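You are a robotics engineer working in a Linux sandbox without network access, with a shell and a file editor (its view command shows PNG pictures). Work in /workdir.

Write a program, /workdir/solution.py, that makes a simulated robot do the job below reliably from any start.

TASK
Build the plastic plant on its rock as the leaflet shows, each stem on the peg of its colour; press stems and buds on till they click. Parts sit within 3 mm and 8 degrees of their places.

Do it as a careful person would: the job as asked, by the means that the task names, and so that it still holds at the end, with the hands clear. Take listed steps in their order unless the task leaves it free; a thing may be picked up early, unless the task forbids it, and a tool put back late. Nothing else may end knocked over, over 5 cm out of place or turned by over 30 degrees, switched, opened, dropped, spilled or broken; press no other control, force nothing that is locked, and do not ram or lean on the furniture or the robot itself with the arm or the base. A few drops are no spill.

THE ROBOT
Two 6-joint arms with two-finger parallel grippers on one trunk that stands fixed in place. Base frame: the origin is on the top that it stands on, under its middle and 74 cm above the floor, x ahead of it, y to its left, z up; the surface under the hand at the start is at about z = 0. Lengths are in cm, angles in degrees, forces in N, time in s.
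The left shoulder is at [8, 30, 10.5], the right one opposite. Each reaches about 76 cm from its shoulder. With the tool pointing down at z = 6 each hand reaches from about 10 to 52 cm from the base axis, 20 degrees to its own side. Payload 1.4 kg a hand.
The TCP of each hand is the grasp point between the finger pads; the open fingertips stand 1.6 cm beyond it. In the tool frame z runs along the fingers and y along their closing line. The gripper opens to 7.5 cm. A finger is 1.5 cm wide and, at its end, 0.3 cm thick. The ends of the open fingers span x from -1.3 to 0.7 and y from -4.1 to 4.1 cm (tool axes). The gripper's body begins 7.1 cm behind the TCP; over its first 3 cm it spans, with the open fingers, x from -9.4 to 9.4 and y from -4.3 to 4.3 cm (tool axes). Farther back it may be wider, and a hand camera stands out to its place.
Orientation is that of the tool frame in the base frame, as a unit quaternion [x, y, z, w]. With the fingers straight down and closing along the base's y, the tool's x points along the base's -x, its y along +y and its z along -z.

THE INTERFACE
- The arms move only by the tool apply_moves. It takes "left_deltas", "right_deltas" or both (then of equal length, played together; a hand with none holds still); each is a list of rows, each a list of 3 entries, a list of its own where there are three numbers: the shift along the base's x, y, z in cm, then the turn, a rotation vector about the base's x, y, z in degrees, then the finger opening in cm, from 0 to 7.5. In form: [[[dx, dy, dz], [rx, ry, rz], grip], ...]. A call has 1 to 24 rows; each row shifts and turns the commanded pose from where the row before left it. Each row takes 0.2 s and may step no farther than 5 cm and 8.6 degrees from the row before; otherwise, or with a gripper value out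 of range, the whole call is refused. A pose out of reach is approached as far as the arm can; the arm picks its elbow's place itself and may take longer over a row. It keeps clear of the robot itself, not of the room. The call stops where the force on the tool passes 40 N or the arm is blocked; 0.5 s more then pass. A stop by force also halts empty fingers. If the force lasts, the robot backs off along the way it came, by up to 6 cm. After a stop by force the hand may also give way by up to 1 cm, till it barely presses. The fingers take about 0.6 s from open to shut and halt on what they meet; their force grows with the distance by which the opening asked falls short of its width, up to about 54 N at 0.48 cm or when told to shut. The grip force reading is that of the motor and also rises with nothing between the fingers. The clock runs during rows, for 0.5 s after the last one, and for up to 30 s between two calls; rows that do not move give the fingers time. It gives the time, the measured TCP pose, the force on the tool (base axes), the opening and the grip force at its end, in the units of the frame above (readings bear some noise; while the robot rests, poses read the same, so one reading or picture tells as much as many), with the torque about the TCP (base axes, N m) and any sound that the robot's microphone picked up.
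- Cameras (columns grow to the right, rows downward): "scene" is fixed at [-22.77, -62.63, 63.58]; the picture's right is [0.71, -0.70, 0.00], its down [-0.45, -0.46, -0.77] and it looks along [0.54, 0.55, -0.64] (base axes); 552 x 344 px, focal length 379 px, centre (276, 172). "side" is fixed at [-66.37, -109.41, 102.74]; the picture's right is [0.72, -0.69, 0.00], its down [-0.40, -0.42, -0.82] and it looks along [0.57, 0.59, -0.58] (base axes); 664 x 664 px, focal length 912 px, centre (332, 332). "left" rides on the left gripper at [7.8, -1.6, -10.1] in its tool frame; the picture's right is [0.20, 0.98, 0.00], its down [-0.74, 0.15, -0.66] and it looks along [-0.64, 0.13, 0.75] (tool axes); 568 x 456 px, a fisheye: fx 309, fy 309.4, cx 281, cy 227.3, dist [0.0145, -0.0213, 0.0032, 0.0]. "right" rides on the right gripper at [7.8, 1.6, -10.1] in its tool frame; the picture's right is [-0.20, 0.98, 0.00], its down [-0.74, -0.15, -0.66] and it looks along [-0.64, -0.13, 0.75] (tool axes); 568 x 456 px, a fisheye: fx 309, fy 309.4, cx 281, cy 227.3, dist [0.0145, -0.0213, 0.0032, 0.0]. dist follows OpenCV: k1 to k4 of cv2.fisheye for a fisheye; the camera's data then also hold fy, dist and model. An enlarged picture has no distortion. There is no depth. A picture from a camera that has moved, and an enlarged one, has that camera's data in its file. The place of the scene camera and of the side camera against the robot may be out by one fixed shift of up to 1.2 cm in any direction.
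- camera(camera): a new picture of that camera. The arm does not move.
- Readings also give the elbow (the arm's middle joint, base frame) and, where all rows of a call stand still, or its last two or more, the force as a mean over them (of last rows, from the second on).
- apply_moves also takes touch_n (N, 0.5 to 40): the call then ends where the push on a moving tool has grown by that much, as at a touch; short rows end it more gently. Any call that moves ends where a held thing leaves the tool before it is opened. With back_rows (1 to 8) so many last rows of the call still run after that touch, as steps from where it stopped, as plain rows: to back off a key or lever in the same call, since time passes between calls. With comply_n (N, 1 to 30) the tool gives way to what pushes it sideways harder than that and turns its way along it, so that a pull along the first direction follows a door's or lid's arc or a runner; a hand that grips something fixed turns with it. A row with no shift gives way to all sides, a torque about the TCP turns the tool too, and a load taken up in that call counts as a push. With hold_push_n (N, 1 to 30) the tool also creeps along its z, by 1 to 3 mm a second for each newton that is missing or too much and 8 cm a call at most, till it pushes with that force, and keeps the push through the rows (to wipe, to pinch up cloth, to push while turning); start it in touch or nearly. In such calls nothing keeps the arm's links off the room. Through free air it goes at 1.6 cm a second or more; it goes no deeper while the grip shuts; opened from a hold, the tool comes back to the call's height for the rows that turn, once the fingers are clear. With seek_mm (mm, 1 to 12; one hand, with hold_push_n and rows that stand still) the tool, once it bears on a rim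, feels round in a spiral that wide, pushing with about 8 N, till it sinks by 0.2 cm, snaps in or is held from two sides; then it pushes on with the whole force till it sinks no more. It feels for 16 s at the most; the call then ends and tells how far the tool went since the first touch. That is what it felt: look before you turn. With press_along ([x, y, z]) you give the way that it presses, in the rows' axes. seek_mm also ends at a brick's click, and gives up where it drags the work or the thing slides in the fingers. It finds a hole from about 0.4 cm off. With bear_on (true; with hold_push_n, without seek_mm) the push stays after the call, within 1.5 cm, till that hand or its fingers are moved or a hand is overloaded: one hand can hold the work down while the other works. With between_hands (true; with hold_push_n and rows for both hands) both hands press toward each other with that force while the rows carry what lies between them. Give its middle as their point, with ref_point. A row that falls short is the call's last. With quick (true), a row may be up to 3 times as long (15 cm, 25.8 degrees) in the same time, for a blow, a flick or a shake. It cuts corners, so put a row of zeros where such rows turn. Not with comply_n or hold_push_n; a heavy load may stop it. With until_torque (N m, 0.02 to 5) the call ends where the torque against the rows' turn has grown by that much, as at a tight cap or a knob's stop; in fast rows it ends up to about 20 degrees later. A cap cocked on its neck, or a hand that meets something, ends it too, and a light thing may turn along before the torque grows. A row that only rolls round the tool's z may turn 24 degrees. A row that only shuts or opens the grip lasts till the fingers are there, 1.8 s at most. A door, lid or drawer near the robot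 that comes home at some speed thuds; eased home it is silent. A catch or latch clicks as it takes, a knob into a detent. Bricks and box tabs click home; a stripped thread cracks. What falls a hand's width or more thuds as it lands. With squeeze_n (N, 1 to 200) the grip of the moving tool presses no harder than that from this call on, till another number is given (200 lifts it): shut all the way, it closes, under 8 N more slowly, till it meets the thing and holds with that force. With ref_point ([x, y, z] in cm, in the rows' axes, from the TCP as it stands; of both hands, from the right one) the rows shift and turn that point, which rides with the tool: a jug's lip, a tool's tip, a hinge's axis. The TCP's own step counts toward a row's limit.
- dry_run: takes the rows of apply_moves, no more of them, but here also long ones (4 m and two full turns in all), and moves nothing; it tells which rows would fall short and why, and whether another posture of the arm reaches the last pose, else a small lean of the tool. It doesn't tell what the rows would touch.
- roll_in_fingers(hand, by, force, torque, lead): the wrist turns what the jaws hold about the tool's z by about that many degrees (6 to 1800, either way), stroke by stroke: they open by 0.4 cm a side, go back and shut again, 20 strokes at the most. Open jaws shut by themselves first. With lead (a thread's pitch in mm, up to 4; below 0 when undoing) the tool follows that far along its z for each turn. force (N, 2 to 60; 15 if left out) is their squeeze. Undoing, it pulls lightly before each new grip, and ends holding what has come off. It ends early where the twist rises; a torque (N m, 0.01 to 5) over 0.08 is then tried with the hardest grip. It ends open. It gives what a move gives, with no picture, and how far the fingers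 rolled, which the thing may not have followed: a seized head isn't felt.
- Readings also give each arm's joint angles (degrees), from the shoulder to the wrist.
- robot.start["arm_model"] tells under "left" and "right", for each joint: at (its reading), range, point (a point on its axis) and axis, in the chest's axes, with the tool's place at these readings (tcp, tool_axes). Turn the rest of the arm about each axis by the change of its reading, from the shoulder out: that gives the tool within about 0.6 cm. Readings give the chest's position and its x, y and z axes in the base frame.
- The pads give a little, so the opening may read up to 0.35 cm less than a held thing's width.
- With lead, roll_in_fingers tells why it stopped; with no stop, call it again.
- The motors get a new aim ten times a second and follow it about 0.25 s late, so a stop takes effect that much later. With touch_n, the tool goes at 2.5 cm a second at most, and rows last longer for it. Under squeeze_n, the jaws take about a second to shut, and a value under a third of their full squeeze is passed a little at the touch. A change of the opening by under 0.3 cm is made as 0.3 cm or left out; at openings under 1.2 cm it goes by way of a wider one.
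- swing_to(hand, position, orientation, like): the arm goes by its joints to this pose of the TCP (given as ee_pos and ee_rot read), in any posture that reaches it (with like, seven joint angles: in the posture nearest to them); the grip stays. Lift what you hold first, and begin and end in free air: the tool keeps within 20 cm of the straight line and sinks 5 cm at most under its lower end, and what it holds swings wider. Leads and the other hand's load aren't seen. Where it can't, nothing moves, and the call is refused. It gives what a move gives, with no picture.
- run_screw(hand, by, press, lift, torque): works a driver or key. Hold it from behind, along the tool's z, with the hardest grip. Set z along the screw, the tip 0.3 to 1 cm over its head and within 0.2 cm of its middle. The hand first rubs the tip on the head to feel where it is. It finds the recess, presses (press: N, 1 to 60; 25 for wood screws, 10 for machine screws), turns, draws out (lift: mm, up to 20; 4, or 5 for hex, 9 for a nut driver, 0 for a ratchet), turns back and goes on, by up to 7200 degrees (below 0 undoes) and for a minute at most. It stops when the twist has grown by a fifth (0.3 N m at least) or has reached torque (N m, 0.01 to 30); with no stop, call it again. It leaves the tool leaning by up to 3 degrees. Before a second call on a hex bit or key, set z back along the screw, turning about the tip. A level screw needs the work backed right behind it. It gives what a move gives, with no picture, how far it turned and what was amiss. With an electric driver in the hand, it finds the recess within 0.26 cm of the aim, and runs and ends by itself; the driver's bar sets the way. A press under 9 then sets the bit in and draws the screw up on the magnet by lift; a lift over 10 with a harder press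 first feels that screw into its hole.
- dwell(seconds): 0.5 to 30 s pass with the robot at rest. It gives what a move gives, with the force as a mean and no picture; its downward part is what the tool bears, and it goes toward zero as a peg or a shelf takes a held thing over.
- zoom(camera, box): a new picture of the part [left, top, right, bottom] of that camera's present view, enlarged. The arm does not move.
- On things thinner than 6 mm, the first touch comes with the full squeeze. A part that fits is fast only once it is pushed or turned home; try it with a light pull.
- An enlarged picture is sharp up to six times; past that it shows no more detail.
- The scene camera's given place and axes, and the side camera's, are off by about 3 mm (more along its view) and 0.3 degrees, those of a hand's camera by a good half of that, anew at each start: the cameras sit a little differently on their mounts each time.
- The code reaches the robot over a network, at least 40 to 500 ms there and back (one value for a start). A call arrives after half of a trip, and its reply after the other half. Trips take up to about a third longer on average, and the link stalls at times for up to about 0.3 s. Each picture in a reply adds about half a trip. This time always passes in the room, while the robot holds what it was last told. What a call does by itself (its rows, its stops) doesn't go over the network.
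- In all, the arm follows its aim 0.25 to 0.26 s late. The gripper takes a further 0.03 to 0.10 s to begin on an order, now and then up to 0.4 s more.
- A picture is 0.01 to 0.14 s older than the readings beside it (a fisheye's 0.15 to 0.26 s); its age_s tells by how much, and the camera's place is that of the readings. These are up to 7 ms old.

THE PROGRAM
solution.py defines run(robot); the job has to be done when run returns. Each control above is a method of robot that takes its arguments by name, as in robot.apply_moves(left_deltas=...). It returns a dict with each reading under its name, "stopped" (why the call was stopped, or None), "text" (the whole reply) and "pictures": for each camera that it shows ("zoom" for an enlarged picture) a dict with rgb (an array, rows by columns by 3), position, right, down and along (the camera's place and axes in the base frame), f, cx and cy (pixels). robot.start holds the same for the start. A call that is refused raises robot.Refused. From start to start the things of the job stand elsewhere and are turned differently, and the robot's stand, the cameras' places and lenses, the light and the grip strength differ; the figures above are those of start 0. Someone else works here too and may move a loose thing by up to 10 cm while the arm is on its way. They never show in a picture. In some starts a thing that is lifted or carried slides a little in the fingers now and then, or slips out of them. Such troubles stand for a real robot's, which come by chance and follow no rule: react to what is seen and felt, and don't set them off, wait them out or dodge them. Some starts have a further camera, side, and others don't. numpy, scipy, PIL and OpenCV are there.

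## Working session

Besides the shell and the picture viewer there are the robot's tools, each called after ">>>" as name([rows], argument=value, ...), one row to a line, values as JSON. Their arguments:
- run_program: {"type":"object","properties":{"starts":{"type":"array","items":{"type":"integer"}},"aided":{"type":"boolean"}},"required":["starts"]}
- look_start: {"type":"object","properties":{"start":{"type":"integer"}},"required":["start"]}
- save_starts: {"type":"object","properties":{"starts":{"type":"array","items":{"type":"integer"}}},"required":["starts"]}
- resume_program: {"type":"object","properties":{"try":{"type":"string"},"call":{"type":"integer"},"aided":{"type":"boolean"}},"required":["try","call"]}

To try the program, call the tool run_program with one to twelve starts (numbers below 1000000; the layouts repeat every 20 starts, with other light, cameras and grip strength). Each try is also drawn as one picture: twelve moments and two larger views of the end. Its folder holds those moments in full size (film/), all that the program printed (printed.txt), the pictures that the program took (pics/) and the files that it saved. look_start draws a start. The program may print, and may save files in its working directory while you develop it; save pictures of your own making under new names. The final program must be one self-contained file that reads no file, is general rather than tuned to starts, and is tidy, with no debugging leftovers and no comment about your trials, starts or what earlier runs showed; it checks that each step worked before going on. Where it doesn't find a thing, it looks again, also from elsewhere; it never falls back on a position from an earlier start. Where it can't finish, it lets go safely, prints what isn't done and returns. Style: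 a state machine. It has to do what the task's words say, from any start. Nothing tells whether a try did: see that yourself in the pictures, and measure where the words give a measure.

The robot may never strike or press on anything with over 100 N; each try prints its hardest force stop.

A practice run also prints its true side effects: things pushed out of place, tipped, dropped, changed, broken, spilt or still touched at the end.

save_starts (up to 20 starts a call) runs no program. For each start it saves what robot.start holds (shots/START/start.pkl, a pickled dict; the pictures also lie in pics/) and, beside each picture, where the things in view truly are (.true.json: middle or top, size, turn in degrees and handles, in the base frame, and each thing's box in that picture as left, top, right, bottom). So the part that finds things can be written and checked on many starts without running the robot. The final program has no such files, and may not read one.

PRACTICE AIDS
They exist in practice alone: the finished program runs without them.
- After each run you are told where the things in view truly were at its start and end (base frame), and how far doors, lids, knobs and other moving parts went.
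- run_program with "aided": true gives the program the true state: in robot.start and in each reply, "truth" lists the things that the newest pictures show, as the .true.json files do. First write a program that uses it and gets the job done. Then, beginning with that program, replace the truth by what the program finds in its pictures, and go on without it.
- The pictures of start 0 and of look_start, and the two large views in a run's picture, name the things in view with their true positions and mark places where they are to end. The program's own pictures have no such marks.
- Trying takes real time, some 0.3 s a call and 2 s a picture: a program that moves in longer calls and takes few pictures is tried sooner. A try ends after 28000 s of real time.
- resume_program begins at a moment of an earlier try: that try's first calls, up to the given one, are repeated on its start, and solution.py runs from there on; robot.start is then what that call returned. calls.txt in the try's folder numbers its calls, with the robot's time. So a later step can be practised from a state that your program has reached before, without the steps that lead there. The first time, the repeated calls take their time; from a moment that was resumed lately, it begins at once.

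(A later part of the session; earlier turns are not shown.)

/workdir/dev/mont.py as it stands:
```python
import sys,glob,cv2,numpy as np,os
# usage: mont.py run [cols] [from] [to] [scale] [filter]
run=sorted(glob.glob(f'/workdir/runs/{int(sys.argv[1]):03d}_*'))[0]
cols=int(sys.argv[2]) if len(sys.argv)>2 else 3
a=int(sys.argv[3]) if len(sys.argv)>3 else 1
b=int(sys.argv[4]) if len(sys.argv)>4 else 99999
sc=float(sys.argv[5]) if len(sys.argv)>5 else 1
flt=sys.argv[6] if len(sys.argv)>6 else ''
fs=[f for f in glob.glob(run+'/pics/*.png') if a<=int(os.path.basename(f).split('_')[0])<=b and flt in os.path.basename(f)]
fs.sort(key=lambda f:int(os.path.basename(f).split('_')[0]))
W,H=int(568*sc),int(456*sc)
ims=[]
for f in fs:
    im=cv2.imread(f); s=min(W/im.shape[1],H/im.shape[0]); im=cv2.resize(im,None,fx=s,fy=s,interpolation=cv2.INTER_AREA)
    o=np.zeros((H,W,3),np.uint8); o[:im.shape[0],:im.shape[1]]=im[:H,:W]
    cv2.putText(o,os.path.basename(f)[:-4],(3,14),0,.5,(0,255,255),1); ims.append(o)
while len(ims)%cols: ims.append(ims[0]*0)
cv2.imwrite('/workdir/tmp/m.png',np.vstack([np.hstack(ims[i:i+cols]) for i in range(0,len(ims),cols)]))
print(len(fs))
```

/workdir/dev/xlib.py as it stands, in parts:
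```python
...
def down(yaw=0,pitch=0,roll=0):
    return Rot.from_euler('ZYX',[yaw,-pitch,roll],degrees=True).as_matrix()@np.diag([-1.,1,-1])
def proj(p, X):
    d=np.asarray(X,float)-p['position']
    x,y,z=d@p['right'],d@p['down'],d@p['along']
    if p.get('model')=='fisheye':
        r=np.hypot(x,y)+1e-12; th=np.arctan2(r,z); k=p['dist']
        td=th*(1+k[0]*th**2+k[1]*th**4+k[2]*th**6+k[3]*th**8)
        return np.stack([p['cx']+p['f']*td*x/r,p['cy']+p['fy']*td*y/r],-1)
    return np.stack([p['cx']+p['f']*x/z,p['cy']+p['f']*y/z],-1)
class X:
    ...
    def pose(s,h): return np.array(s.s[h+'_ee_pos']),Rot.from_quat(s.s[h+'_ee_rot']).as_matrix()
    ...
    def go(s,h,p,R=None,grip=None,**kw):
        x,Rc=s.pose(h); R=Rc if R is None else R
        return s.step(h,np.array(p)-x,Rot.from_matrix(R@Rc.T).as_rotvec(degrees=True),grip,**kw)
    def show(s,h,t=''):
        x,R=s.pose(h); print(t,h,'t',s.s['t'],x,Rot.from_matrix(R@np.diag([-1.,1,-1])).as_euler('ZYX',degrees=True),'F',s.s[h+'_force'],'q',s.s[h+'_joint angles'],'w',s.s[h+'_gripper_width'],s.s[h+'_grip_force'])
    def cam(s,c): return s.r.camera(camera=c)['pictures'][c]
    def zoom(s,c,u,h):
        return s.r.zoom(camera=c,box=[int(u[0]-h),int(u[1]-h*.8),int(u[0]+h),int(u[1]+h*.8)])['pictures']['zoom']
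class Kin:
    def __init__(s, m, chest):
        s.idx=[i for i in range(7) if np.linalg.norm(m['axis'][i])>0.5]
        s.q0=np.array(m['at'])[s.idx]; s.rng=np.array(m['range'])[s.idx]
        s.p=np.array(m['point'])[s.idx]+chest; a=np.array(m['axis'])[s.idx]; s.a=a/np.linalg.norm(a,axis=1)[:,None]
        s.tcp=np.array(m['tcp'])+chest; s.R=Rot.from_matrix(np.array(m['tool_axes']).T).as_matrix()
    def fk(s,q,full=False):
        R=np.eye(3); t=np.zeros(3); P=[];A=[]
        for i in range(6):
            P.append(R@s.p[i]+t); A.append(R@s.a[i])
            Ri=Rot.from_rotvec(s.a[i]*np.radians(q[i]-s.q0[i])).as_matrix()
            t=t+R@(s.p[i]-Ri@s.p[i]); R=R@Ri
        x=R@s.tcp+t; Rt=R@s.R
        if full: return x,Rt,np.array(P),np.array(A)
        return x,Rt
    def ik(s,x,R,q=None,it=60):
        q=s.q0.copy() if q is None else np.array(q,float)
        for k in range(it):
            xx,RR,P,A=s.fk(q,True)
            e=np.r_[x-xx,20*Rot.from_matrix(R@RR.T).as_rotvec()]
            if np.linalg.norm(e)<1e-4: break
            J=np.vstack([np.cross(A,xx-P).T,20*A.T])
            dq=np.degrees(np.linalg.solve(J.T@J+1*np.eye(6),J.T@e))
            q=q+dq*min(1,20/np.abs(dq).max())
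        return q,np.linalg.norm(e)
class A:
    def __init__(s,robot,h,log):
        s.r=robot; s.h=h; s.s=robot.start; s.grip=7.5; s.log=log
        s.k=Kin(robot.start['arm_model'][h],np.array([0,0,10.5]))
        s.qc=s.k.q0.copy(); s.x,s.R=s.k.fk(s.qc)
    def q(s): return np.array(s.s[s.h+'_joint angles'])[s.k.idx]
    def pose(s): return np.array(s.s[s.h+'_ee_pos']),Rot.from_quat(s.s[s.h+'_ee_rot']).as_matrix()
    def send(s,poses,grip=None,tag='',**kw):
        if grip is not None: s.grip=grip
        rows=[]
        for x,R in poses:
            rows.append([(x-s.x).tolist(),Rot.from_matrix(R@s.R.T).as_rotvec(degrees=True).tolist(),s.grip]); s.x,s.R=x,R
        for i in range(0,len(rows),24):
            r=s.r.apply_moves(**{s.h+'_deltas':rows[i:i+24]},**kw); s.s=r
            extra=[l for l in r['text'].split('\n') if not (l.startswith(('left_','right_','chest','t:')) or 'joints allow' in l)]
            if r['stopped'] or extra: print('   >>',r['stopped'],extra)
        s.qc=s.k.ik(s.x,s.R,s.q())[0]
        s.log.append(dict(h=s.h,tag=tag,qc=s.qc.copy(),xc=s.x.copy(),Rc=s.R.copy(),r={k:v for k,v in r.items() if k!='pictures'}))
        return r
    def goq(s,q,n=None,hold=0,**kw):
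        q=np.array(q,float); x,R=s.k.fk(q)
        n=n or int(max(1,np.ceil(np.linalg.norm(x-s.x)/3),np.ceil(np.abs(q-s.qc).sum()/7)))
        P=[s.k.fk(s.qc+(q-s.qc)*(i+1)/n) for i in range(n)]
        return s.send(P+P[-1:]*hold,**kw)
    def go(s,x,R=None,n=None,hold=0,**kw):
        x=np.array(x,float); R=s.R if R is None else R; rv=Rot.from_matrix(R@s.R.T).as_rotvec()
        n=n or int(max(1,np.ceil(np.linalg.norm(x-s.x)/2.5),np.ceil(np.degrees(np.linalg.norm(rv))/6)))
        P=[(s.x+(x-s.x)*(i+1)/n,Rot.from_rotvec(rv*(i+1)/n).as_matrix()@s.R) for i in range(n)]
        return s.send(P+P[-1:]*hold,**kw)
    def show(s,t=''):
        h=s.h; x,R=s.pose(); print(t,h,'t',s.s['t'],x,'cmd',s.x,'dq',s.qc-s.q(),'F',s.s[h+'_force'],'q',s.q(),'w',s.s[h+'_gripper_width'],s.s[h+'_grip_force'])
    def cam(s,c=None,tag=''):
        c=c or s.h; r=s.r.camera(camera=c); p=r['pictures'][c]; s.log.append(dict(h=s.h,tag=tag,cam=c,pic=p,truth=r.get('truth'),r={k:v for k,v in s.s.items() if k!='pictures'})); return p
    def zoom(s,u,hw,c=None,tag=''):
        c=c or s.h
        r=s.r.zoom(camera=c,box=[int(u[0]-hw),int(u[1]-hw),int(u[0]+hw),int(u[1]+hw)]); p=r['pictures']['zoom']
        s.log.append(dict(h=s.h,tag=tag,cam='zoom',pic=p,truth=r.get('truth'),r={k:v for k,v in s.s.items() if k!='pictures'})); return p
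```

```bash
cd /workdir; cat > dev/a4.py <<'EOF'
import sys; sys.path.insert(0,'/workdir/dev')
from xlib import *
d=pickle.load(open('/workdir/shots/2/start.pkl','rb'))
k=Kin(d['arm_model']['right'],np.array([0,0,10.5]))
q=np.array([0,0,90,0,90,0.]); x,R,P,Ax=k.fk(q,True); print(x,R,P,Ax,sep='\n')
for pitch in [-38,-25,-15]:
  print('pitch',pitch)
  for z in [2,5,10,14,16,18]:
    row=''
    for r in range(12,62,4):
        ok=[]
        for yaw in range(40,160,5):
            q,e=k.ik(np.array([6+r,-30,z]),down(yaw,pitch),np.array([0,20,80,60,90,-90]),it=25)
            m=min((q-k.rng[:,0]).min(),(k.rng[:,1]-q).min())
            if e<0.05 and m>3: ok.append(yaw)
        row+=f'{min(ok):4d}-{max(ok):3d}' if ok else '     x  '
    print(f'{z:3d}',row)
  print('   ',''.join(f'{r:8d}' for r in range(12,62,4)))
EOF
python3 dev/a4.py
```

```text
[ 56.53 -30.01  38.5 ]
[[ 0.  0.  1.]
 [-0.  1. -0.]
 [-1. -0.  0.]]
[[  6.   -30.     6.41]
 [  8.   -30.    10.5 ]
 [  8.   -30.    36.9 ]
 [ 32.5  -30.    42.9 ]
 [ 39.9  -30.    46.85]
 [ 43.43 -30.    42.9 ]]
[[ 0.  0.  1.]
 [-0.  1.  0.]
 [-0.  1. -0.]
 [-0.  1. -0.]
 [ 0. -0. -1.]
 [ 1. -0.  0.]]
pitch -38
  2   40-155  40-155  40-150  40-140  45-135  60-130  70-130  75-125  85-125  95-125 100-120 110-120 120-120
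  5   40-155  40-155  40-150  45-140  60-135  65-130  75-130  80-125  90-125  95-125 105-120 115-120     x  
 10   75-130  70-155  70-150  75-140  75-135  80-130  85-130  90-125  95-125 100-125 110-120 115-120     x  
 14      x   120-155 100-150  95-140  90-135  95-130  95-130 100-125 105-125 110-125 115-120 120-120     x  
 16      x       x   110-150 100-140 100-135 100-130 100-130 105-125 105-125 110-125 115-120     x       x  
 18      x       x   125-150 110-140 105-135 105-130 105-130 105-125 110-125 115-125 120-120     x       x  
          12      16      20      24      28      32      36      40      44      48      52      56      60
pitch -25
  2   40-155  40-150  40-140  40-135  40-130  40-130  50-125  65-125  75-125  90-125 100-120 115-120     x  
  5   40-155  40-150  40-140  40-135  40-130  45-130  60-125  70-125  85-125  95-125 105-120 120-120     x  
 10   40-135  40-150  40-140  50-135  60-130  70-130  80-125  85-125  95-125 105-125 115-120     x       x  
 14      x   105-150  85-140  80-135  85-130  85-130  90-125 100-125 105-125 110-125 120-120     x       x  
 16      x   150-150 105-140  95-135  95-130  95-130 100-125 105-125 110-125 115-125     x       x       x  
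 18      x       x   125-140 110-135 105-130 105-130 105-125 110-125 115-125 125-125     x       x       x  
          12      16      20      24      28      32      36      40      44      48      52      56      60
pitch -15
  2   40-150  40-140  40-135  40-130  40-130  40-125  40-125  40-125  65-120  85-120 100-120 120-120     x  
  5   40-150  40-140  40-135  40-130  40-130  40-125  40-125  55-125  75-120  90-120 110-120     x       x  
 10   40-150  40-140  40-135  40-130  40-130  50-125  65-125  80-125  95-120 105-120 120-120     x       x  
 14      x    90-140  70-135  65-130  70-130  80-125  90-125 100-125 110-120 120-120     x       x       x  
 16      x       x   100-135  90-130  90-130  95-125 100-125 110-125 115-120     x       x       x       x  
 18      x       x   135-135 115-130 105-130 105-125 110-125 120-125     x       x       x       x       x  
          12      16      20      24      28      32      36      40      44      48      52      56      60
```

```bash
cd /workdir; cat >> dev/xlib.py <<'EOF'
def lean(a,x,rel,pitch=-38):
    az=np.degrees(np.arctan2(x[1]-a.k.p[0][1],x[0]-6)); return down(az+rel,pitch)
def goik(a,x,R,seed=None,**kw):
    q,e=a.k.ik(np.array(x,float),R,a.qc if seed is None else seed)
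    m=np.minimum(q-a.k.rng[:,0],a.k.rng[:,1]-q)
    if e>0.01 or m.min()<0: print('BAD IK',x,q,e)
    return a.goq(q,**kw)
def zoomat(a,p,X,w,tag=''):
    u=proj(p,X); d=np.linalg.norm(X-p['position']); hw=max(38,w*309/d)
    return a.zoom(u,hw,tag=tag)
EOF
cat > dev/e3.py <<'EOF'
def run(robot):
    log=[]
    a=A(robot,'left',log); b=A(robot,'right',log)
    a.go([34,29,16]); b.go([34,-29,16])
    x=[30,28,15]; goik(a,x,lean(a,x,-115),seed=[0,20,80,60,90,90]); a.show()
    for X in [(27,34.6),(36,34.6)]:
        x=np.array([*X,4.5]); a.go(x,lean(a,x,-110),hold=1); a.show()
        p=a.cam(); zoomat(a,p,np.array([*X,1.5]),4); zoomat(a,p,np.array([*X,1.5]),1)
    a.go(a.x+[0,0,3],grip=0,hold=4); p=a.cam(); zoomat(a,p,a.pose()[0],2.5)
    a.go(a.x,grip=1.2,hold=4); p=a.cam(); zoomat(a,p,a.pose()[0],2.5)
    a.cam('side'); 
    a.grip=4
    a.go([30,28,12],lean(a,[30,28],-115))
    for X in [(33,8.5),(33,2)]:
        x=np.array([*X,7]); a.go(x,lean(a,x,-115),hold=1); a.show()
        p=a.cam(); zoomat(a,p,np.array([*X,2.5]),2.5)
    a.go([30,28,15],lean(a,[30,28],-115))
    goik(a,[34,29,16],down(0,20),seed=[0,20,80,60,90,0])
    a.grip=7.5
    # side views
    x=np.array([36,14,9]); a.go([36,16,14],down(-40,45)); a.go([33,9,9.5],down(-45,55),hold=1); a.show()
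    p=a.cam(); zoomat(a,p,np.array([33,8.5,2.5]),2.5);zoomat(a,p,np.array([33,2,2.5]),2.5)
    a.go([33,25,12],down(0,45)); a.go([35,27,8],down(0,55),hold=1); a.show()
    p=a.cam(); zoomat(a,p,np.array([36,26.7,1.3]),4); zoomat(a,p,np.array([45,26.7,1.3]),4);zoomat(a,p,np.array([45,18.8,1.3]),4);zoomat(a,p,np.array([36,34.6,1.3]),4)
    a.go([34,29,16],down(0,20))
    b.go([30,-26,14],down(0,45)); b.go([33,-25,8],down(0,55),hold=1); b.show()
    p=b.cam()
    for X,w in [((33.7,-22.7,1.3),3.5),((33.8,-30.7,1.3),3.5),((40,-30.7,1.3),2),((40,-24.5,1.3),2),((40,-19,1.3),2),((46,-30.7,1.3),2),((46,-22.7,1.3),2),((46,-14.7,1.3),2),((46,-22.7,8),2),((46,-14.7,13),2)]:
        zoomat(b,p,np.array(X),w)
    b.go([30,-26,15],down(0,20))
    x=[30,-26,15]; goik(b,x,lean(b,x,115),seed=[0,20,80,60,90,-90]); b.show()
    b.grip=4
    for X in [(26.6,-14.6),(26.7,-22.7)]:
        x=np.array([*X,4.5]); b.go(x,lean(b,x,110),hold=1); b.show()
        p=b.cam(); zoomat(b,p,np.array([*X,1.5]),3.5)
    for X in [(40,-24.5)]:
        x=np.array([*X,5.5]); b.go(x,lean(b,x,110),hold=1); b.show()
        p=b.cam(); zoomat(b,p,np.array([*X,1.5]),2)
    pickle.dump(log,open('log.pkl','wb'))
EOF
cat dev/xlib.py dev/e3.py > solution.py
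```

```text
(no output)
```

>>> run_program(starts=[2])

```text
start 2: the program crashed; ended at 47 s after 35 calls; force stops 0; side effects: none; picture: runs/007_start2/film.png
truly, at the start (base frame, cm): cast rock base middle [33.0, 2.0, 1.4], turned -90.0 degrees; broad green leaf ring middle [45.0, 18.8, 1.3], turned 90.0 degrees; feathery teal leaf ring middle [45.0, 26.7, 1.3], turned 113.0 degrees; feathery teal leaf ring middle [36.0, 26.7, 1.3], turned 136.0 degrees; red leaf ring middle [33.7, -22.7, 1.3], turned 159.0 degrees; small yellow leaf ring middle [33.8, -30.7, 1.3], turned -178.0 degrees; broad green leaf ring middle [36.0, 34.6, 1.3], turned 101.0 degrees; broad green leaf ring middle [36.0, 18.8, 1.3], turned 124.0 degrees; feathery teal leaf ring middle [27.0, 34.6, 1.3], turned 147.0 degrees; feathery teal leaf ring middle [27.0, 26.7, 1.3], turned 170.0 degrees; red leaf ring middle [15.5, -33.1, 0.9], turned -100.0 degrees; small yellow leaf ring middle [33.8, -14.7, 1.3], turned -144.0 degrees; broad green leaf ring middle [27.0, 18.8, 1.3], turned 112.0 degrees; red leaf ring middle [26.6, -14.6, 1.3], turned 135.0 degrees; small yellow leaf ring middle [26.7, -22.7, 1.3], turned 158.0 degrees; black plant stem middle [46.0, -30.7, 6.3], turned -90.0 degrees
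truly, at the end (base frame, cm): cast rock base middle [33.0, 2.0, 1.4], turned -90.0 degrees; broad green leaf ring middle [45.0, 18.8, 1.3], turned 90.0 degrees; feathery teal leaf ring middle [45.0, 26.7, 1.3], turned 113.0 degrees; feathery teal leaf ring middle [36.0, 26.7, 1.3], turned 136.0 degrees; red leaf ring middle [33.7, -22.7, 1.3], turned 159.0 degrees; small yellow leaf ring middle [33.8, -30.7, 1.3], turned -178.0 degrees; broad green leaf ring middle [36.0, 34.6, 1.3], turned 101.0 degrees; broad green leaf ring middle [36.0, 18.8, 1.3], turned 124.0 degrees; feathery teal leaf ring middle [27.0, 34.6, 1.3], turned 147.0 degrees; feathery teal leaf ring middle [27.0, 26.7, 1.3], turned 170.0 degrees; red leaf ring middle [15.5, -33.1, 0.9], turned -100.0 degrees; small yellow leaf ring middle [33.8, -14.7, 1.3], turned -144.0 degrees; broad green leaf ring middle [27.0, 18.8, 1.3], turned 112.0 degrees; red leaf ring middle [26.6, -14.6, 1.3], turned 135.0 degrees; small yellow leaf ring middle [26.7, -22.7, 1.3], turned 158.0 degrees; black plant stem middle [46.0, -30.7, 6.3], turned -90.0 degrees
t 6 at its end (1 is at the shoulder); short by 0.9 cm and 2.0 degrees)']
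 left t 12.1 [34.14 22.74 11.79] cmd [27.  34.6  4.5] dq [ 10.22  -2.33  37.12 -25.48  21.96 174.57] F [4.0, -1.8, 1.9] q [ 14.9   3.3 101.6  79.  104.  117.2] w 7.49 0.0
 left t 15.3 [43.4  22.52 12.05] cmd [36.  34.6  4.5] dq [  6.55  -6.66  43.08 -31.04  23.49 167.13] F [-5.3, 0.0, -3.1] q [ 11.4  20.5  80.2  79.1 104.2 111.3] w 7.49 0.1
   >> None ['left hand out of reach, approached as far as the arm can: row 2 (row 2: joint 4 at its end (1 is at the shoulder); short by 2.7 cm and 5.0 degrees)']
 left t 26.9 [44.89  2.29 11.15] cmd [33.   8.5  7. ] dq [ 26.74 -31.48  73.51 -38.67  24.18 171.27] F [-3.0, 3.3, -1.6] q [ 35.2  45.9  42.4  87.1 103.8  96.7] w 3.99 0.0
   >> None ['left hand out of reach, approached as far as the arm can: row 1 (row 1: joint 4 at its end (1 is at the shoulder); short by 2.2 cm and 2.0 degrees)']
 left t 29.0 [44.86  2.29 11.15] cmd [33.  2.  7.] dq [ 31.43 -23.99  63.34 -38.1   24.06 167.99] F [-2.9, 2.0, -0.8] q [ 35.2  45.9  42.4  87.  103.8  96.4] w 3.99 0.0
   >> None ['left hand out of reach, approached as far as the arm can: row 9 (row 9: joint 4 at its end (1 is at the shoulder); short by 1.2 cm and 2.0 degrees)']
   >> None ['left hand out of reach, approached as far as the arm can: row 1 (row 1: joint 4 at its end (1 is at the shoulder); short by 0.4 cm and 3.0 degrees)']
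 left t 45.6 [40.36  9.   12.89] cmd [33.   9.   9.5] dq [-1.02 -9.85 11.62 -0.3  -7.31 41.81] F [3.7, -0.2, 1.5] q [ 35.5  -9.  130.8   2.2  88.7 -47.9] w 7.49 0.2
Traceback (most recent call last):
  File "solution.py", line 129, in run
    p=a.cam(); zoomat(a,p,np.array([33,8.5,2.5]),2.5);zoomat(a,p,np.array([33,2,2.5]),2.5)
               ~~~~~~^^^^^^^^^^^^^^^^^^^^^^^^^^^^^^^^
  File "solution.py", line 107, in zoomat
    return a.zoom(u,hw,tag=tag)
           ~~~~~~^^^^^^^^^^^^^^
  File "solution.py", line 96, in zoom
    r=s.r.zoom(camera=c,box=[int(u[0]-hw),int(u[1]-hw),int(u[0]+hw),int(u[1]+hw)]); p=r['pictures']['zoom']
Refused: -18 is not a number from 0 to 568
```

```bash
cd /workdir; python3 dev/mont.py 7 5 1 33 0.7
```

```text
15
```

View /workdir/tmp/m.png

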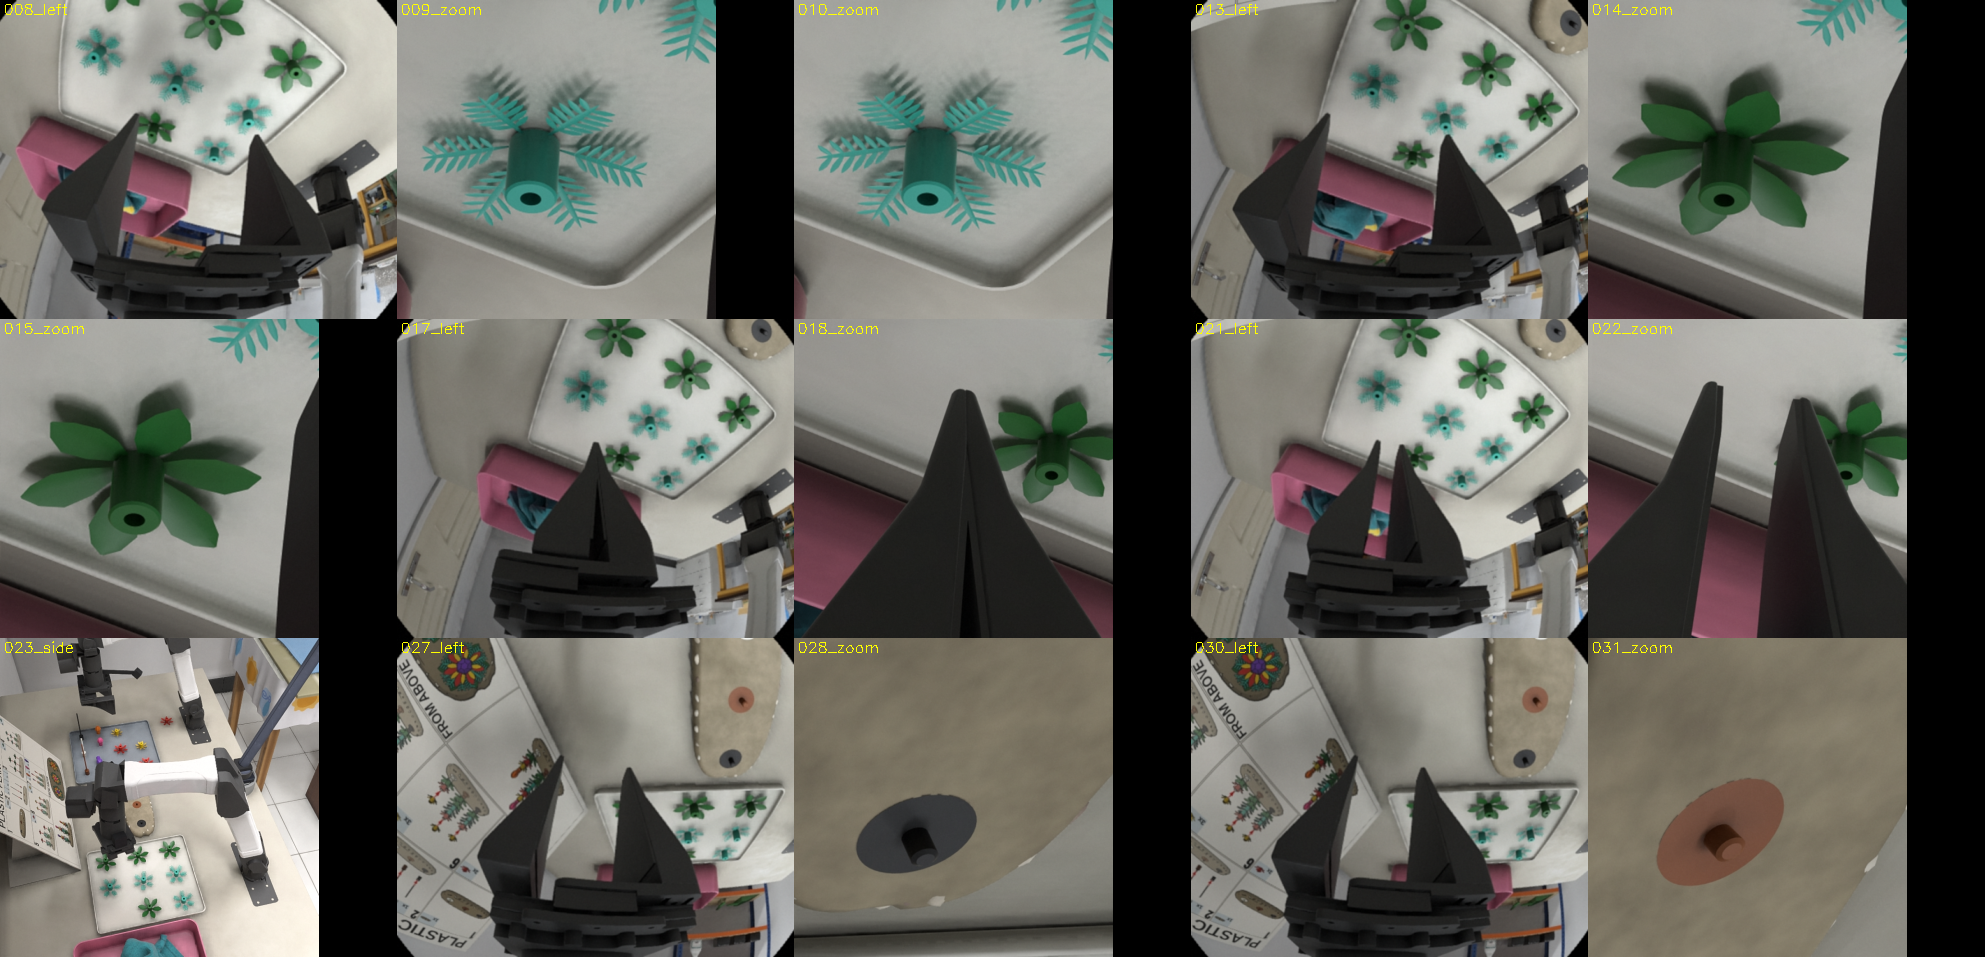

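```bash
cd /workdir; cat > dev/a5.py <<'EOF'
import sys; sys.path.insert(0,'/workdir/dev')
from xlib import *
np.set_printoptions(precision=3)
for s in [2,7]:
  d=pickle.load(open(f'/workdir/shots/{s}/start.pkl','rb'))
  for h in ['left','right']:
    k=Kin(d['arm_model'][h],np.array([0,0,10.5]))
    q=np.array([0,0,90,0,90,0.]); x,R,P,Ax=k.fk(q,True); print(h,x,R.ravel(),P.ravel(),Ax.ravel(),sep='\n')
    p=d['pictures'][h]; x,R=k.fk(k.q0)
    print('cam',R.T@(p['position']-x),R.T@p['right'],R.T@p['down'],R.T@p['along'])
EOF
python3 dev/a5.py; cat runs/007_start2/pics/010_zoom.json; echo; cat runs/007_start2/pics/008_left.json
```

```text
left
[56.537 30.003 38.504]
[ 0. -0.  1. -0.  1.  0. -1. -0.  0.]
[ 6.    30.     6.41   8.    29.994 10.5    8.    29.999 36.903 32.501 30.002 42.905 39.902 29.999 46.85  43.431 30.007 42.906]
[ 0.  0. -1. -0.  1.  0. -0.  1.  0. -0.  1.  0. -0. -0.  1. -1. -0. -0.]
cam [  7.754  -1.589 -10.098] [0.203 0.979 0.   ] [-0.739  0.153 -0.656] [-0.643  0.133  0.754]
right
[ 56.532 -30.006  38.498]
[ 0.  0.  1. -0.  1. -0. -1. -0.  0.]
[  6.    -30.      6.41    8.    -29.999  10.5     8.    -29.999  36.902  32.502 -30.001  42.904  39.897 -29.998  46.849  43.434 -29.997  42.898]
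[ 0.  0.  1. -0.  1.  0. -0.  1. -0. -0.  1. -0.  0. -0. -1.  1. -0.  0.]
cam [  7.859   1.566 -10.099] [-0.203  0.979  0.   ] [-0.739 -0.153 -0.656] [-0.643 -0.134  0.754]
left
[56.526 29.999 38.51 ]
[ 0. -0.  1.  0.  1.  0. -1.  0.  0.]
[ 6.    30.     6.41   8.    30.002 10.5    7.999 29.993 36.902 32.497 29.996 42.905 39.898 29.998 46.86  43.428 30.004 42.906]
[ 0.  0. -1. -0.  1.  0. -0.  1. -0. -0.  1.  0. -0. -0.  1. -1. -0. -0.]
cam [  7.796  -1.621 -10.079] [0.203 0.979 0.001] [-0.738  0.154 -0.657] [-0.643  0.133  0.754]
right
[ 56.53  -30.004  38.497]
[ 0.  0.  1.  0.  1. -0. -1.  0.  0.]
[  6.    -30.      6.41    8.    -29.993  10.5     8.003 -29.997  36.906  32.504 -30.001  42.903  39.896 -30.006  46.852  43.426 -30.006  42.902]
[ 0.  0.  1.  0.  1.  0.  0.  1.  0.  0.  1. -0.  0. -0. -1.  1. -0.  0.]
cam [  7.628   1.563 -10.114] [-0.203  0.979  0.001] [-0.738 -0.153 -0.657] [-0.643 -0.134  0.754]
{"position": [37.43, 13.16, 19.79], "right": [-0.9166, -0.3862, -0.1036], "down": [-0.3043, 0.506, 0.8071], "along": [-0.2593, 0.7712, -0.5812], "f": 2118.9, "cx": 59.0, "cy": 342.5, "age_s": 0.187}
{"position": [37.42, 13.15, 19.79], "right": [-0.9168, -0.3859, -0.1031], "down": [-0.3037, 0.506, 0.8073], "along": [-0.2594, 0.7714, -0.581], "f": 309.0, "cx": 281.0, "cy": 227.3, "fy": 309.4, "dist": [0.0145, -0.0213, 0.0032, 0.0], "model": "fisheye", "age_s": 0.189}
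```

```bash
cd /workdir; python3 - <<'EOF'
s=open('dev/xlib.py').read()
i=s.index('class Kin:'); j=s.index('class A:')
s=s[:i]+'''def rx(a): c,s=np.cos(np.radians(a)),np.sin(np.radians(a)); return np.array([[1,0,0],[0,c,-s],[0,s,c]])
def ry(a): c,s=np.cos(np.radians(a)),np.sin(np.radians(a)); return np.array([[c,0,s],[0,1,0],[-s,0,c]])
def rz(a): c,s=np.cos(np.radians(a)),np.sin(np.radians(a)); return np.array([[c,-s,0],[s,c,0],[0,0,1]])
R0=np.array([[0,0,1],[0,1,0],[-1,0,0.]])
class Kin:
    idx=[0,1,3,4,5,6]
    rng=np.array([[-148,173],[-88,118],[2,175],[-88,88],[2,178],[-118,118.]])
    def __init__(s,h): s.s=1 if h=='right' else -1; s.base=np.array([6,-30*s.s,10.5])
    def fk(s,q,full=False):
        A=rz(s.s*q[0]); p1=s.base+A@[2,0,0]; B=A@ry(q[1]); p2=p1+B@[0,0,26.4]; C=B@ry(q[2]-90); p3=p2+C@[24.5,0,6.0]
        D=C@ry(q[3]); p4=p3+D@[7.4,0,0]; E=D@rz(-s.s*(q[4]-90)); x=p4+E@[16.63,0,0]; R=E@rx(s.s*q[5])@R0
        if full: return x,R,np.array([s.base,p1,p2,p3,p4,p4]),np.array([s.s*A[:,2],A[:,1],A[:,1],A[:,1],-s.s*D[:,2],s.s*E[:,0]])
        return x,R
    def ik(s,x,R,q=None):
        w=np.asarray(x)-16.63*R[:,2]-s.base; az=np.degrees(np.arctan2(w[1],w[0])); M=rz(-az)@R@R0.T
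        pit=np.degrees(np.arctan2(-M[2,0],M[0,0])); N=ry(-pit)@M; yw=np.degrees(np.arctan2(N[1,0],N[0,0])); N=rz(-yw)@N; ro=np.degrees(np.arctan2(N[2,1],N[1,1]))
        u=np.hypot(w[0],w[1])-2-7.4*np.cos(np.radians(pit)); v=w[2]+7.4*np.sin(np.radians(pit))
        L1,L2=26.4,np.hypot(24.5,6); c=(u*u+v*v-L1*L1-L2*L2)/(2*L1*L2); e=np.arccos(np.clip(c,-1,1))
        q1=np.degrees(np.arctan2(u,v)-np.arctan2(L2*np.sin(e),L1+L2*np.cos(e))); q2=np.degrees(e+np.arctan2(6,24.5))
        return np.array([s.s*az,q1,q2,pit-q1-q2+90,90-s.s*yw,s.s*ro]),max(0,abs(c)-1)*10
'''+s[j:]
s=s.replace("s.k=Kin(robot.start['arm_model'][h],np.array([0,0,10.5]))","s.k=Kin(h)").replace("s.qc=s.k.q0.copy(); s.x,s.R=s.k.fk(s.qc)","s.x,s.R=s.pose(); s.qc=s.k.ik(s.x,s.R)[0]").replace("a.k.p[0][1]","a.k.base[1]")
s=s.replace("""        r=s.r.zoom(camera=c,box=[int(u[0]-hw),int(u[1]-hw),int(u[0]+hw),int(u[1]+hw)]);""","""        W,H={'side':(664,664),'scene':(552,344)}.get(c,(568,456)); u=np.clip(u,hw,[W-hw,H-hw])
        r=s.r.zoom(camera=c,box=[int(u[0]-hw),int(u[1]-hw),int(u[0]+hw),int(u[1]+hw)]);""")
s=s.replace("        for x,R in poses:\n","        for x,R in poses:\n            q,e=s.k.ik(x,R)\n            if e>0 or (q<s.k.rng[:,0]).any() or (q>s.k.rng[:,1]).any(): print('UNREACH',x,q,e)\n")
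open('dev/xlib.py','w').write(s)
EOF
cat > dev/a6.py <<'EOF'
import sys; sys.path.insert(0,'/workdir/dev')
from xlib import *
L=pickle.load(open('/workdir/runs/006_start2/log.pkl','rb'))
for e in L[::60]:
    h=e['h']; k=Kin(h); r=e['r']; x=np.array(r[h+'_ee_pos']); R=Rot.from_quat(r[h+'_ee_rot']).as_matrix()
    q=k.ik(x,R)[0]; print(q-np.array(r[h+'_joint angles'])[k.idx],k.fk(q)[0]-x,np.abs(k.fk(q)[1]-R).max())
k=Kin('left'); print(k.ik(np.array([27,34.6,4.5]),down(-100,-38)))
k=Kin('right'); print(k.ik(np.array([27,-34.6,4.5]),down(100,-38)));print(k.ik(np.array([27,-34.6,4.5]),down(-120,-38)))
EOF
python3 dev/a6.py; cat dev/xlib.py dev/e3.py > solution.py
```

```text
[ 0.25 -9.28 11.81 -2.5   0.1   0.22] [ 0.  0. -0.] 2.7755575615628914e-16
[ 0.15 -9.22 11.85 -2.63 -0.02  0.1 ] [-0.  0. -0.] 1.6653345369377348e-16
[ 0.27 -9.14 11.57 -2.38  0.25  0.22] [-0.  0. -0.] 2.220446049250313e-16
[ 0.22 -9.03 12.12 -3.    0.16  0.23] [0. 0. 0.] 2.220446049250313e-16
[ 0.36 -9.24 12.05 -2.87  0.17  0.31] [ 0. -0. -0.] 2.220446049250313e-16
[ 0.15 -9.2  11.92 -2.66  0.14  0.14] [-0.  0.  0.] 1.6653345369377348e-16
[ 0.26 -9.19 11.75 -2.56  0.14  0.3 ] [ 0. -0.  0.] 1.1102230246251565e-16
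[ 0.26 -9.1  11.82 -2.66  0.15  0.19] [ 0. -0. -0.] 2.220446049250313e-16
[ 0.21 -9.04 12.01 -2.95  0.09  0.05] [0. 0. 0.] 1.1102230246251565e-16
[ 0.79 -9.07 11.81 -2.67  0.41  0.73] [ 0.  0. -0.] 1.1102230246251565e-16
(array([ 15.92,  -8.26, 139.51,  53.35, 127.76, -82.5 ]), 0)
(array([ 15.92,  -8.26, 139.51,  53.35, 127.76, -82.5 ]), 0)
(array([-40.3 ,  -5.26, 137.05,  56.16,  52.72,  77.02]), 0)
```

>>> run_program(starts=[2])

```text
start 2: the program ran to its end; ended at 83 s after 67 calls; force stops 0; side effects: none; picture: runs/008_start2/film.png
truly, at the start (base frame, cm): cast rock base middle [33.0, 2.0, 1.4], turned -90.0 degrees; broad green leaf ring middle [45.0, 18.8, 1.3], turned 90.0 degrees; feathery teal leaf ring middle [45.0, 26.7, 1.3], turned 113.0 degrees; feathery teal leaf ring middle [36.0, 26.7, 1.3], turned 136.0 degrees; red leaf ring middle [33.7, -22.7, 1.3], turned 159.0 degrees; small yellow leaf ring middle [33.8, -30.7, 1.3], turned -178.0 degrees; broad green leaf ring middle [36.0, 34.6, 1.3], turned 101.0 degrees; broad green leaf ring middle [36.0, 18.8, 1.3], turned 124.0 degrees; feathery teal leaf ring middle [27.0, 34.6, 1.3], turned 147.0 degrees; feathery teal leaf ring middle [27.0, 26.7, 1.3], turned 170.0 degrees; red leaf ring middle [15.5, -33.1, 0.9], turned -100.0 degrees; small yellow leaf ring middle [33.8, -14.7, 1.3], turned -144.0 degrees; broad green leaf ring middle [27.0, 18.8, 1.3], turned 112.0 degrees; red leaf ring middle [26.6, -14.6, 1.3], turned 135.0 degrees; small yellow leaf ring middle [26.7, -22.7, 1.3], turned 158.0 degrees; black plant stem middle [46.0, -30.7, 6.3], turned -90.0 degrees
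truly, at the end (base frame, cm): cast rock base middle [33.0, 2.0, 1.4], turned -90.0 degrees; broad green leaf ring middle [45.0, 18.8, 1.3], turned 90.0 degrees; feathery teal leaf ring middle [45.0, 26.7, 1.3], turned 113.0 degrees; feathery teal leaf ring middle [36.0, 26.7, 1.3], turned 136.0 degrees; red leaf ring middle [33.7, -22.7, 1.3], turned 159.0 degrees; small yellow leaf ring middle [33.8, -30.7, 1.3], turned -178.0 degrees; broad green leaf ring middle [36.0, 34.6, 1.3], turned 101.0 degrees; broad green leaf ring middle [36.0, 18.8, 1.3], turned 124.0 degrees; feathery teal leaf ring middle [27.0, 34.6, 1.3], turned 147.0 degrees; feathery teal leaf ring middle [27.0, 26.7, 1.3], turned 170.0 degrees; red leaf ring middle [15.5, -33.1, 0.9], turned -100.0 degrees; small yellow leaf ring middle [33.8, -14.7, 1.3], turned -144.0 degrees; broad green leaf ring middle [27.0, 18.8, 1.3], turned 112.0 degrees; red leaf ring middle [26.6, -14.6, 1.3], turned 135.0 degrees; small yellow leaf ring middle [26.7, -22.7, 1.3], turned 158.0 degrees; black plant stem middle [46.0, -30.7, 6.3], turned -90.0 degrees
 left t 10.6 [29.87 27.87 14.81] cmd [30. 28. 15.] dq [ -8.68  -4.33  -2.49  -0.95   2.1  -13.  ] F [2.0, -1.3, 1.1] q [ 38.6  -7.4 119.9  75.4 125.9 -76.8] w 7.49 0.0
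 left t 12.8 [27.13 34.44  4.8 ] cmd [27.  34.6  4.5] dq [ -9.93  -7.44  -0.12   0.56   1.25 -10.63] F [0.1, -1.1, 2.3] q [ 25.7   0.7 138.4  54.2 126.3 -69.1] w 7.49 0.1
 left t 16.0 [35.38 34.18  4.09] cmd [36.  34.6  4.5] dq [ -7.7   -4.91  -1.61  -0.01   1.4  -10.06] F [-3.8, 1.2, 0.9] q [ 18.7  13.8 123.8  48.7 126.6 -80.3] w 7.49 0.1
 left t 28.1 [32.68  9.19  6.62] cmd [33.   8.5  7. ] dq [-5.78 -2.65 -3.58  0.29  0.77 -8.8 ] F [-1.3, 4.4, -1.1] q [ 61.4  14.  116.7  49.1 126.8 -91.2] w 3.99 0.1
 left t 30.7 [32.87  2.58  6.82] cmd [33.  2.  7.] dq [-5.03 -1.6  -4.01  1.    0.53 -7.98] F [-1.3, 3.7, -0.3] q [ 66.1  21.2 106.5  49.2 126.8 -94.6] w 3.99 0.1
 left t 45.7 [32.95  9.14  9.67] cmd [33.   9.   9.5] dq [ -0.79  -2.67  11.92 -10.57  -0.04   0.17] F [3.5, -0.2, 2.1] q [ 34.  -18.6 140.9   4.6  80.4  -7. ] w 7.49 0.1
 left t 51.0 [34.82 26.9   7.8 ] cmd [35. 27.  8.] dq [ 0.84 -4.85 11.15 -7.8   0.12 -0.22] F [3.0, -1.7, 2.1] q [ 10.2 -31.1 152.    6.1  98.9   6.6] w 7.49 0.0
 right t 59.3 [ 32.75 -24.96   8.19] cmd [ 33. -25.   8.] dq [ 3.49 -4.18 10.65 -6.39  3.67  2.2 ] F [0.2, -0.4, 1.6] q [ 17.  -37.2 153.8  10.1 103.    9.9] w 7.49 0.0
 right t 73.5 [ 30.09 -25.63  15.08] cmd [ 30. -26.  15.] dq [ -8.65  -2.89  -2.74   0.54   2.1  -12.85] F [0.8, 0.7, 2.0] q [ 43.   -8.4 119.8  73.6 125.9 -77.3] w 7.49 0.1
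 right t 75.9 [ 26.51 -14.43   4.65] cmd [ 26.6 -14.6   4.5] dq [ -7.91  -5.51  -0.27   0.35   1.92 -10.37] F [0.1, -0.3, 1.4] q [ 68.1   6.2 131.5  50.4 126.  -75.3] w 3.99 0.0
 right t 78.7 [ 26.8  -21.96   4.2 ] cmd [ 26.7 -22.7   4.5] dq [-10.23  -8.95   0.18   1.82   1.51 -11.36] F [0.6, 4.2, -0.6] q [ 57.2   3.  137.4  52.4 126.1 -69.1] w 3.99 0.1
 right t 81.8 [ 39.56 -24.05   5.46] cmd [ 40.  -24.5   5.5] dq [-6.74 -2.92 -2.24  0.83  1.35 -8.96] F [-3.7, -2.6, -1.5] q [ 33.2  18.2 114.   50.  126.6 -84.5] w 3.99 0.0
```

```bash
cd /workdir; python3 dev/mont.py 8 5 1 100 0.7
```

```text
40
```

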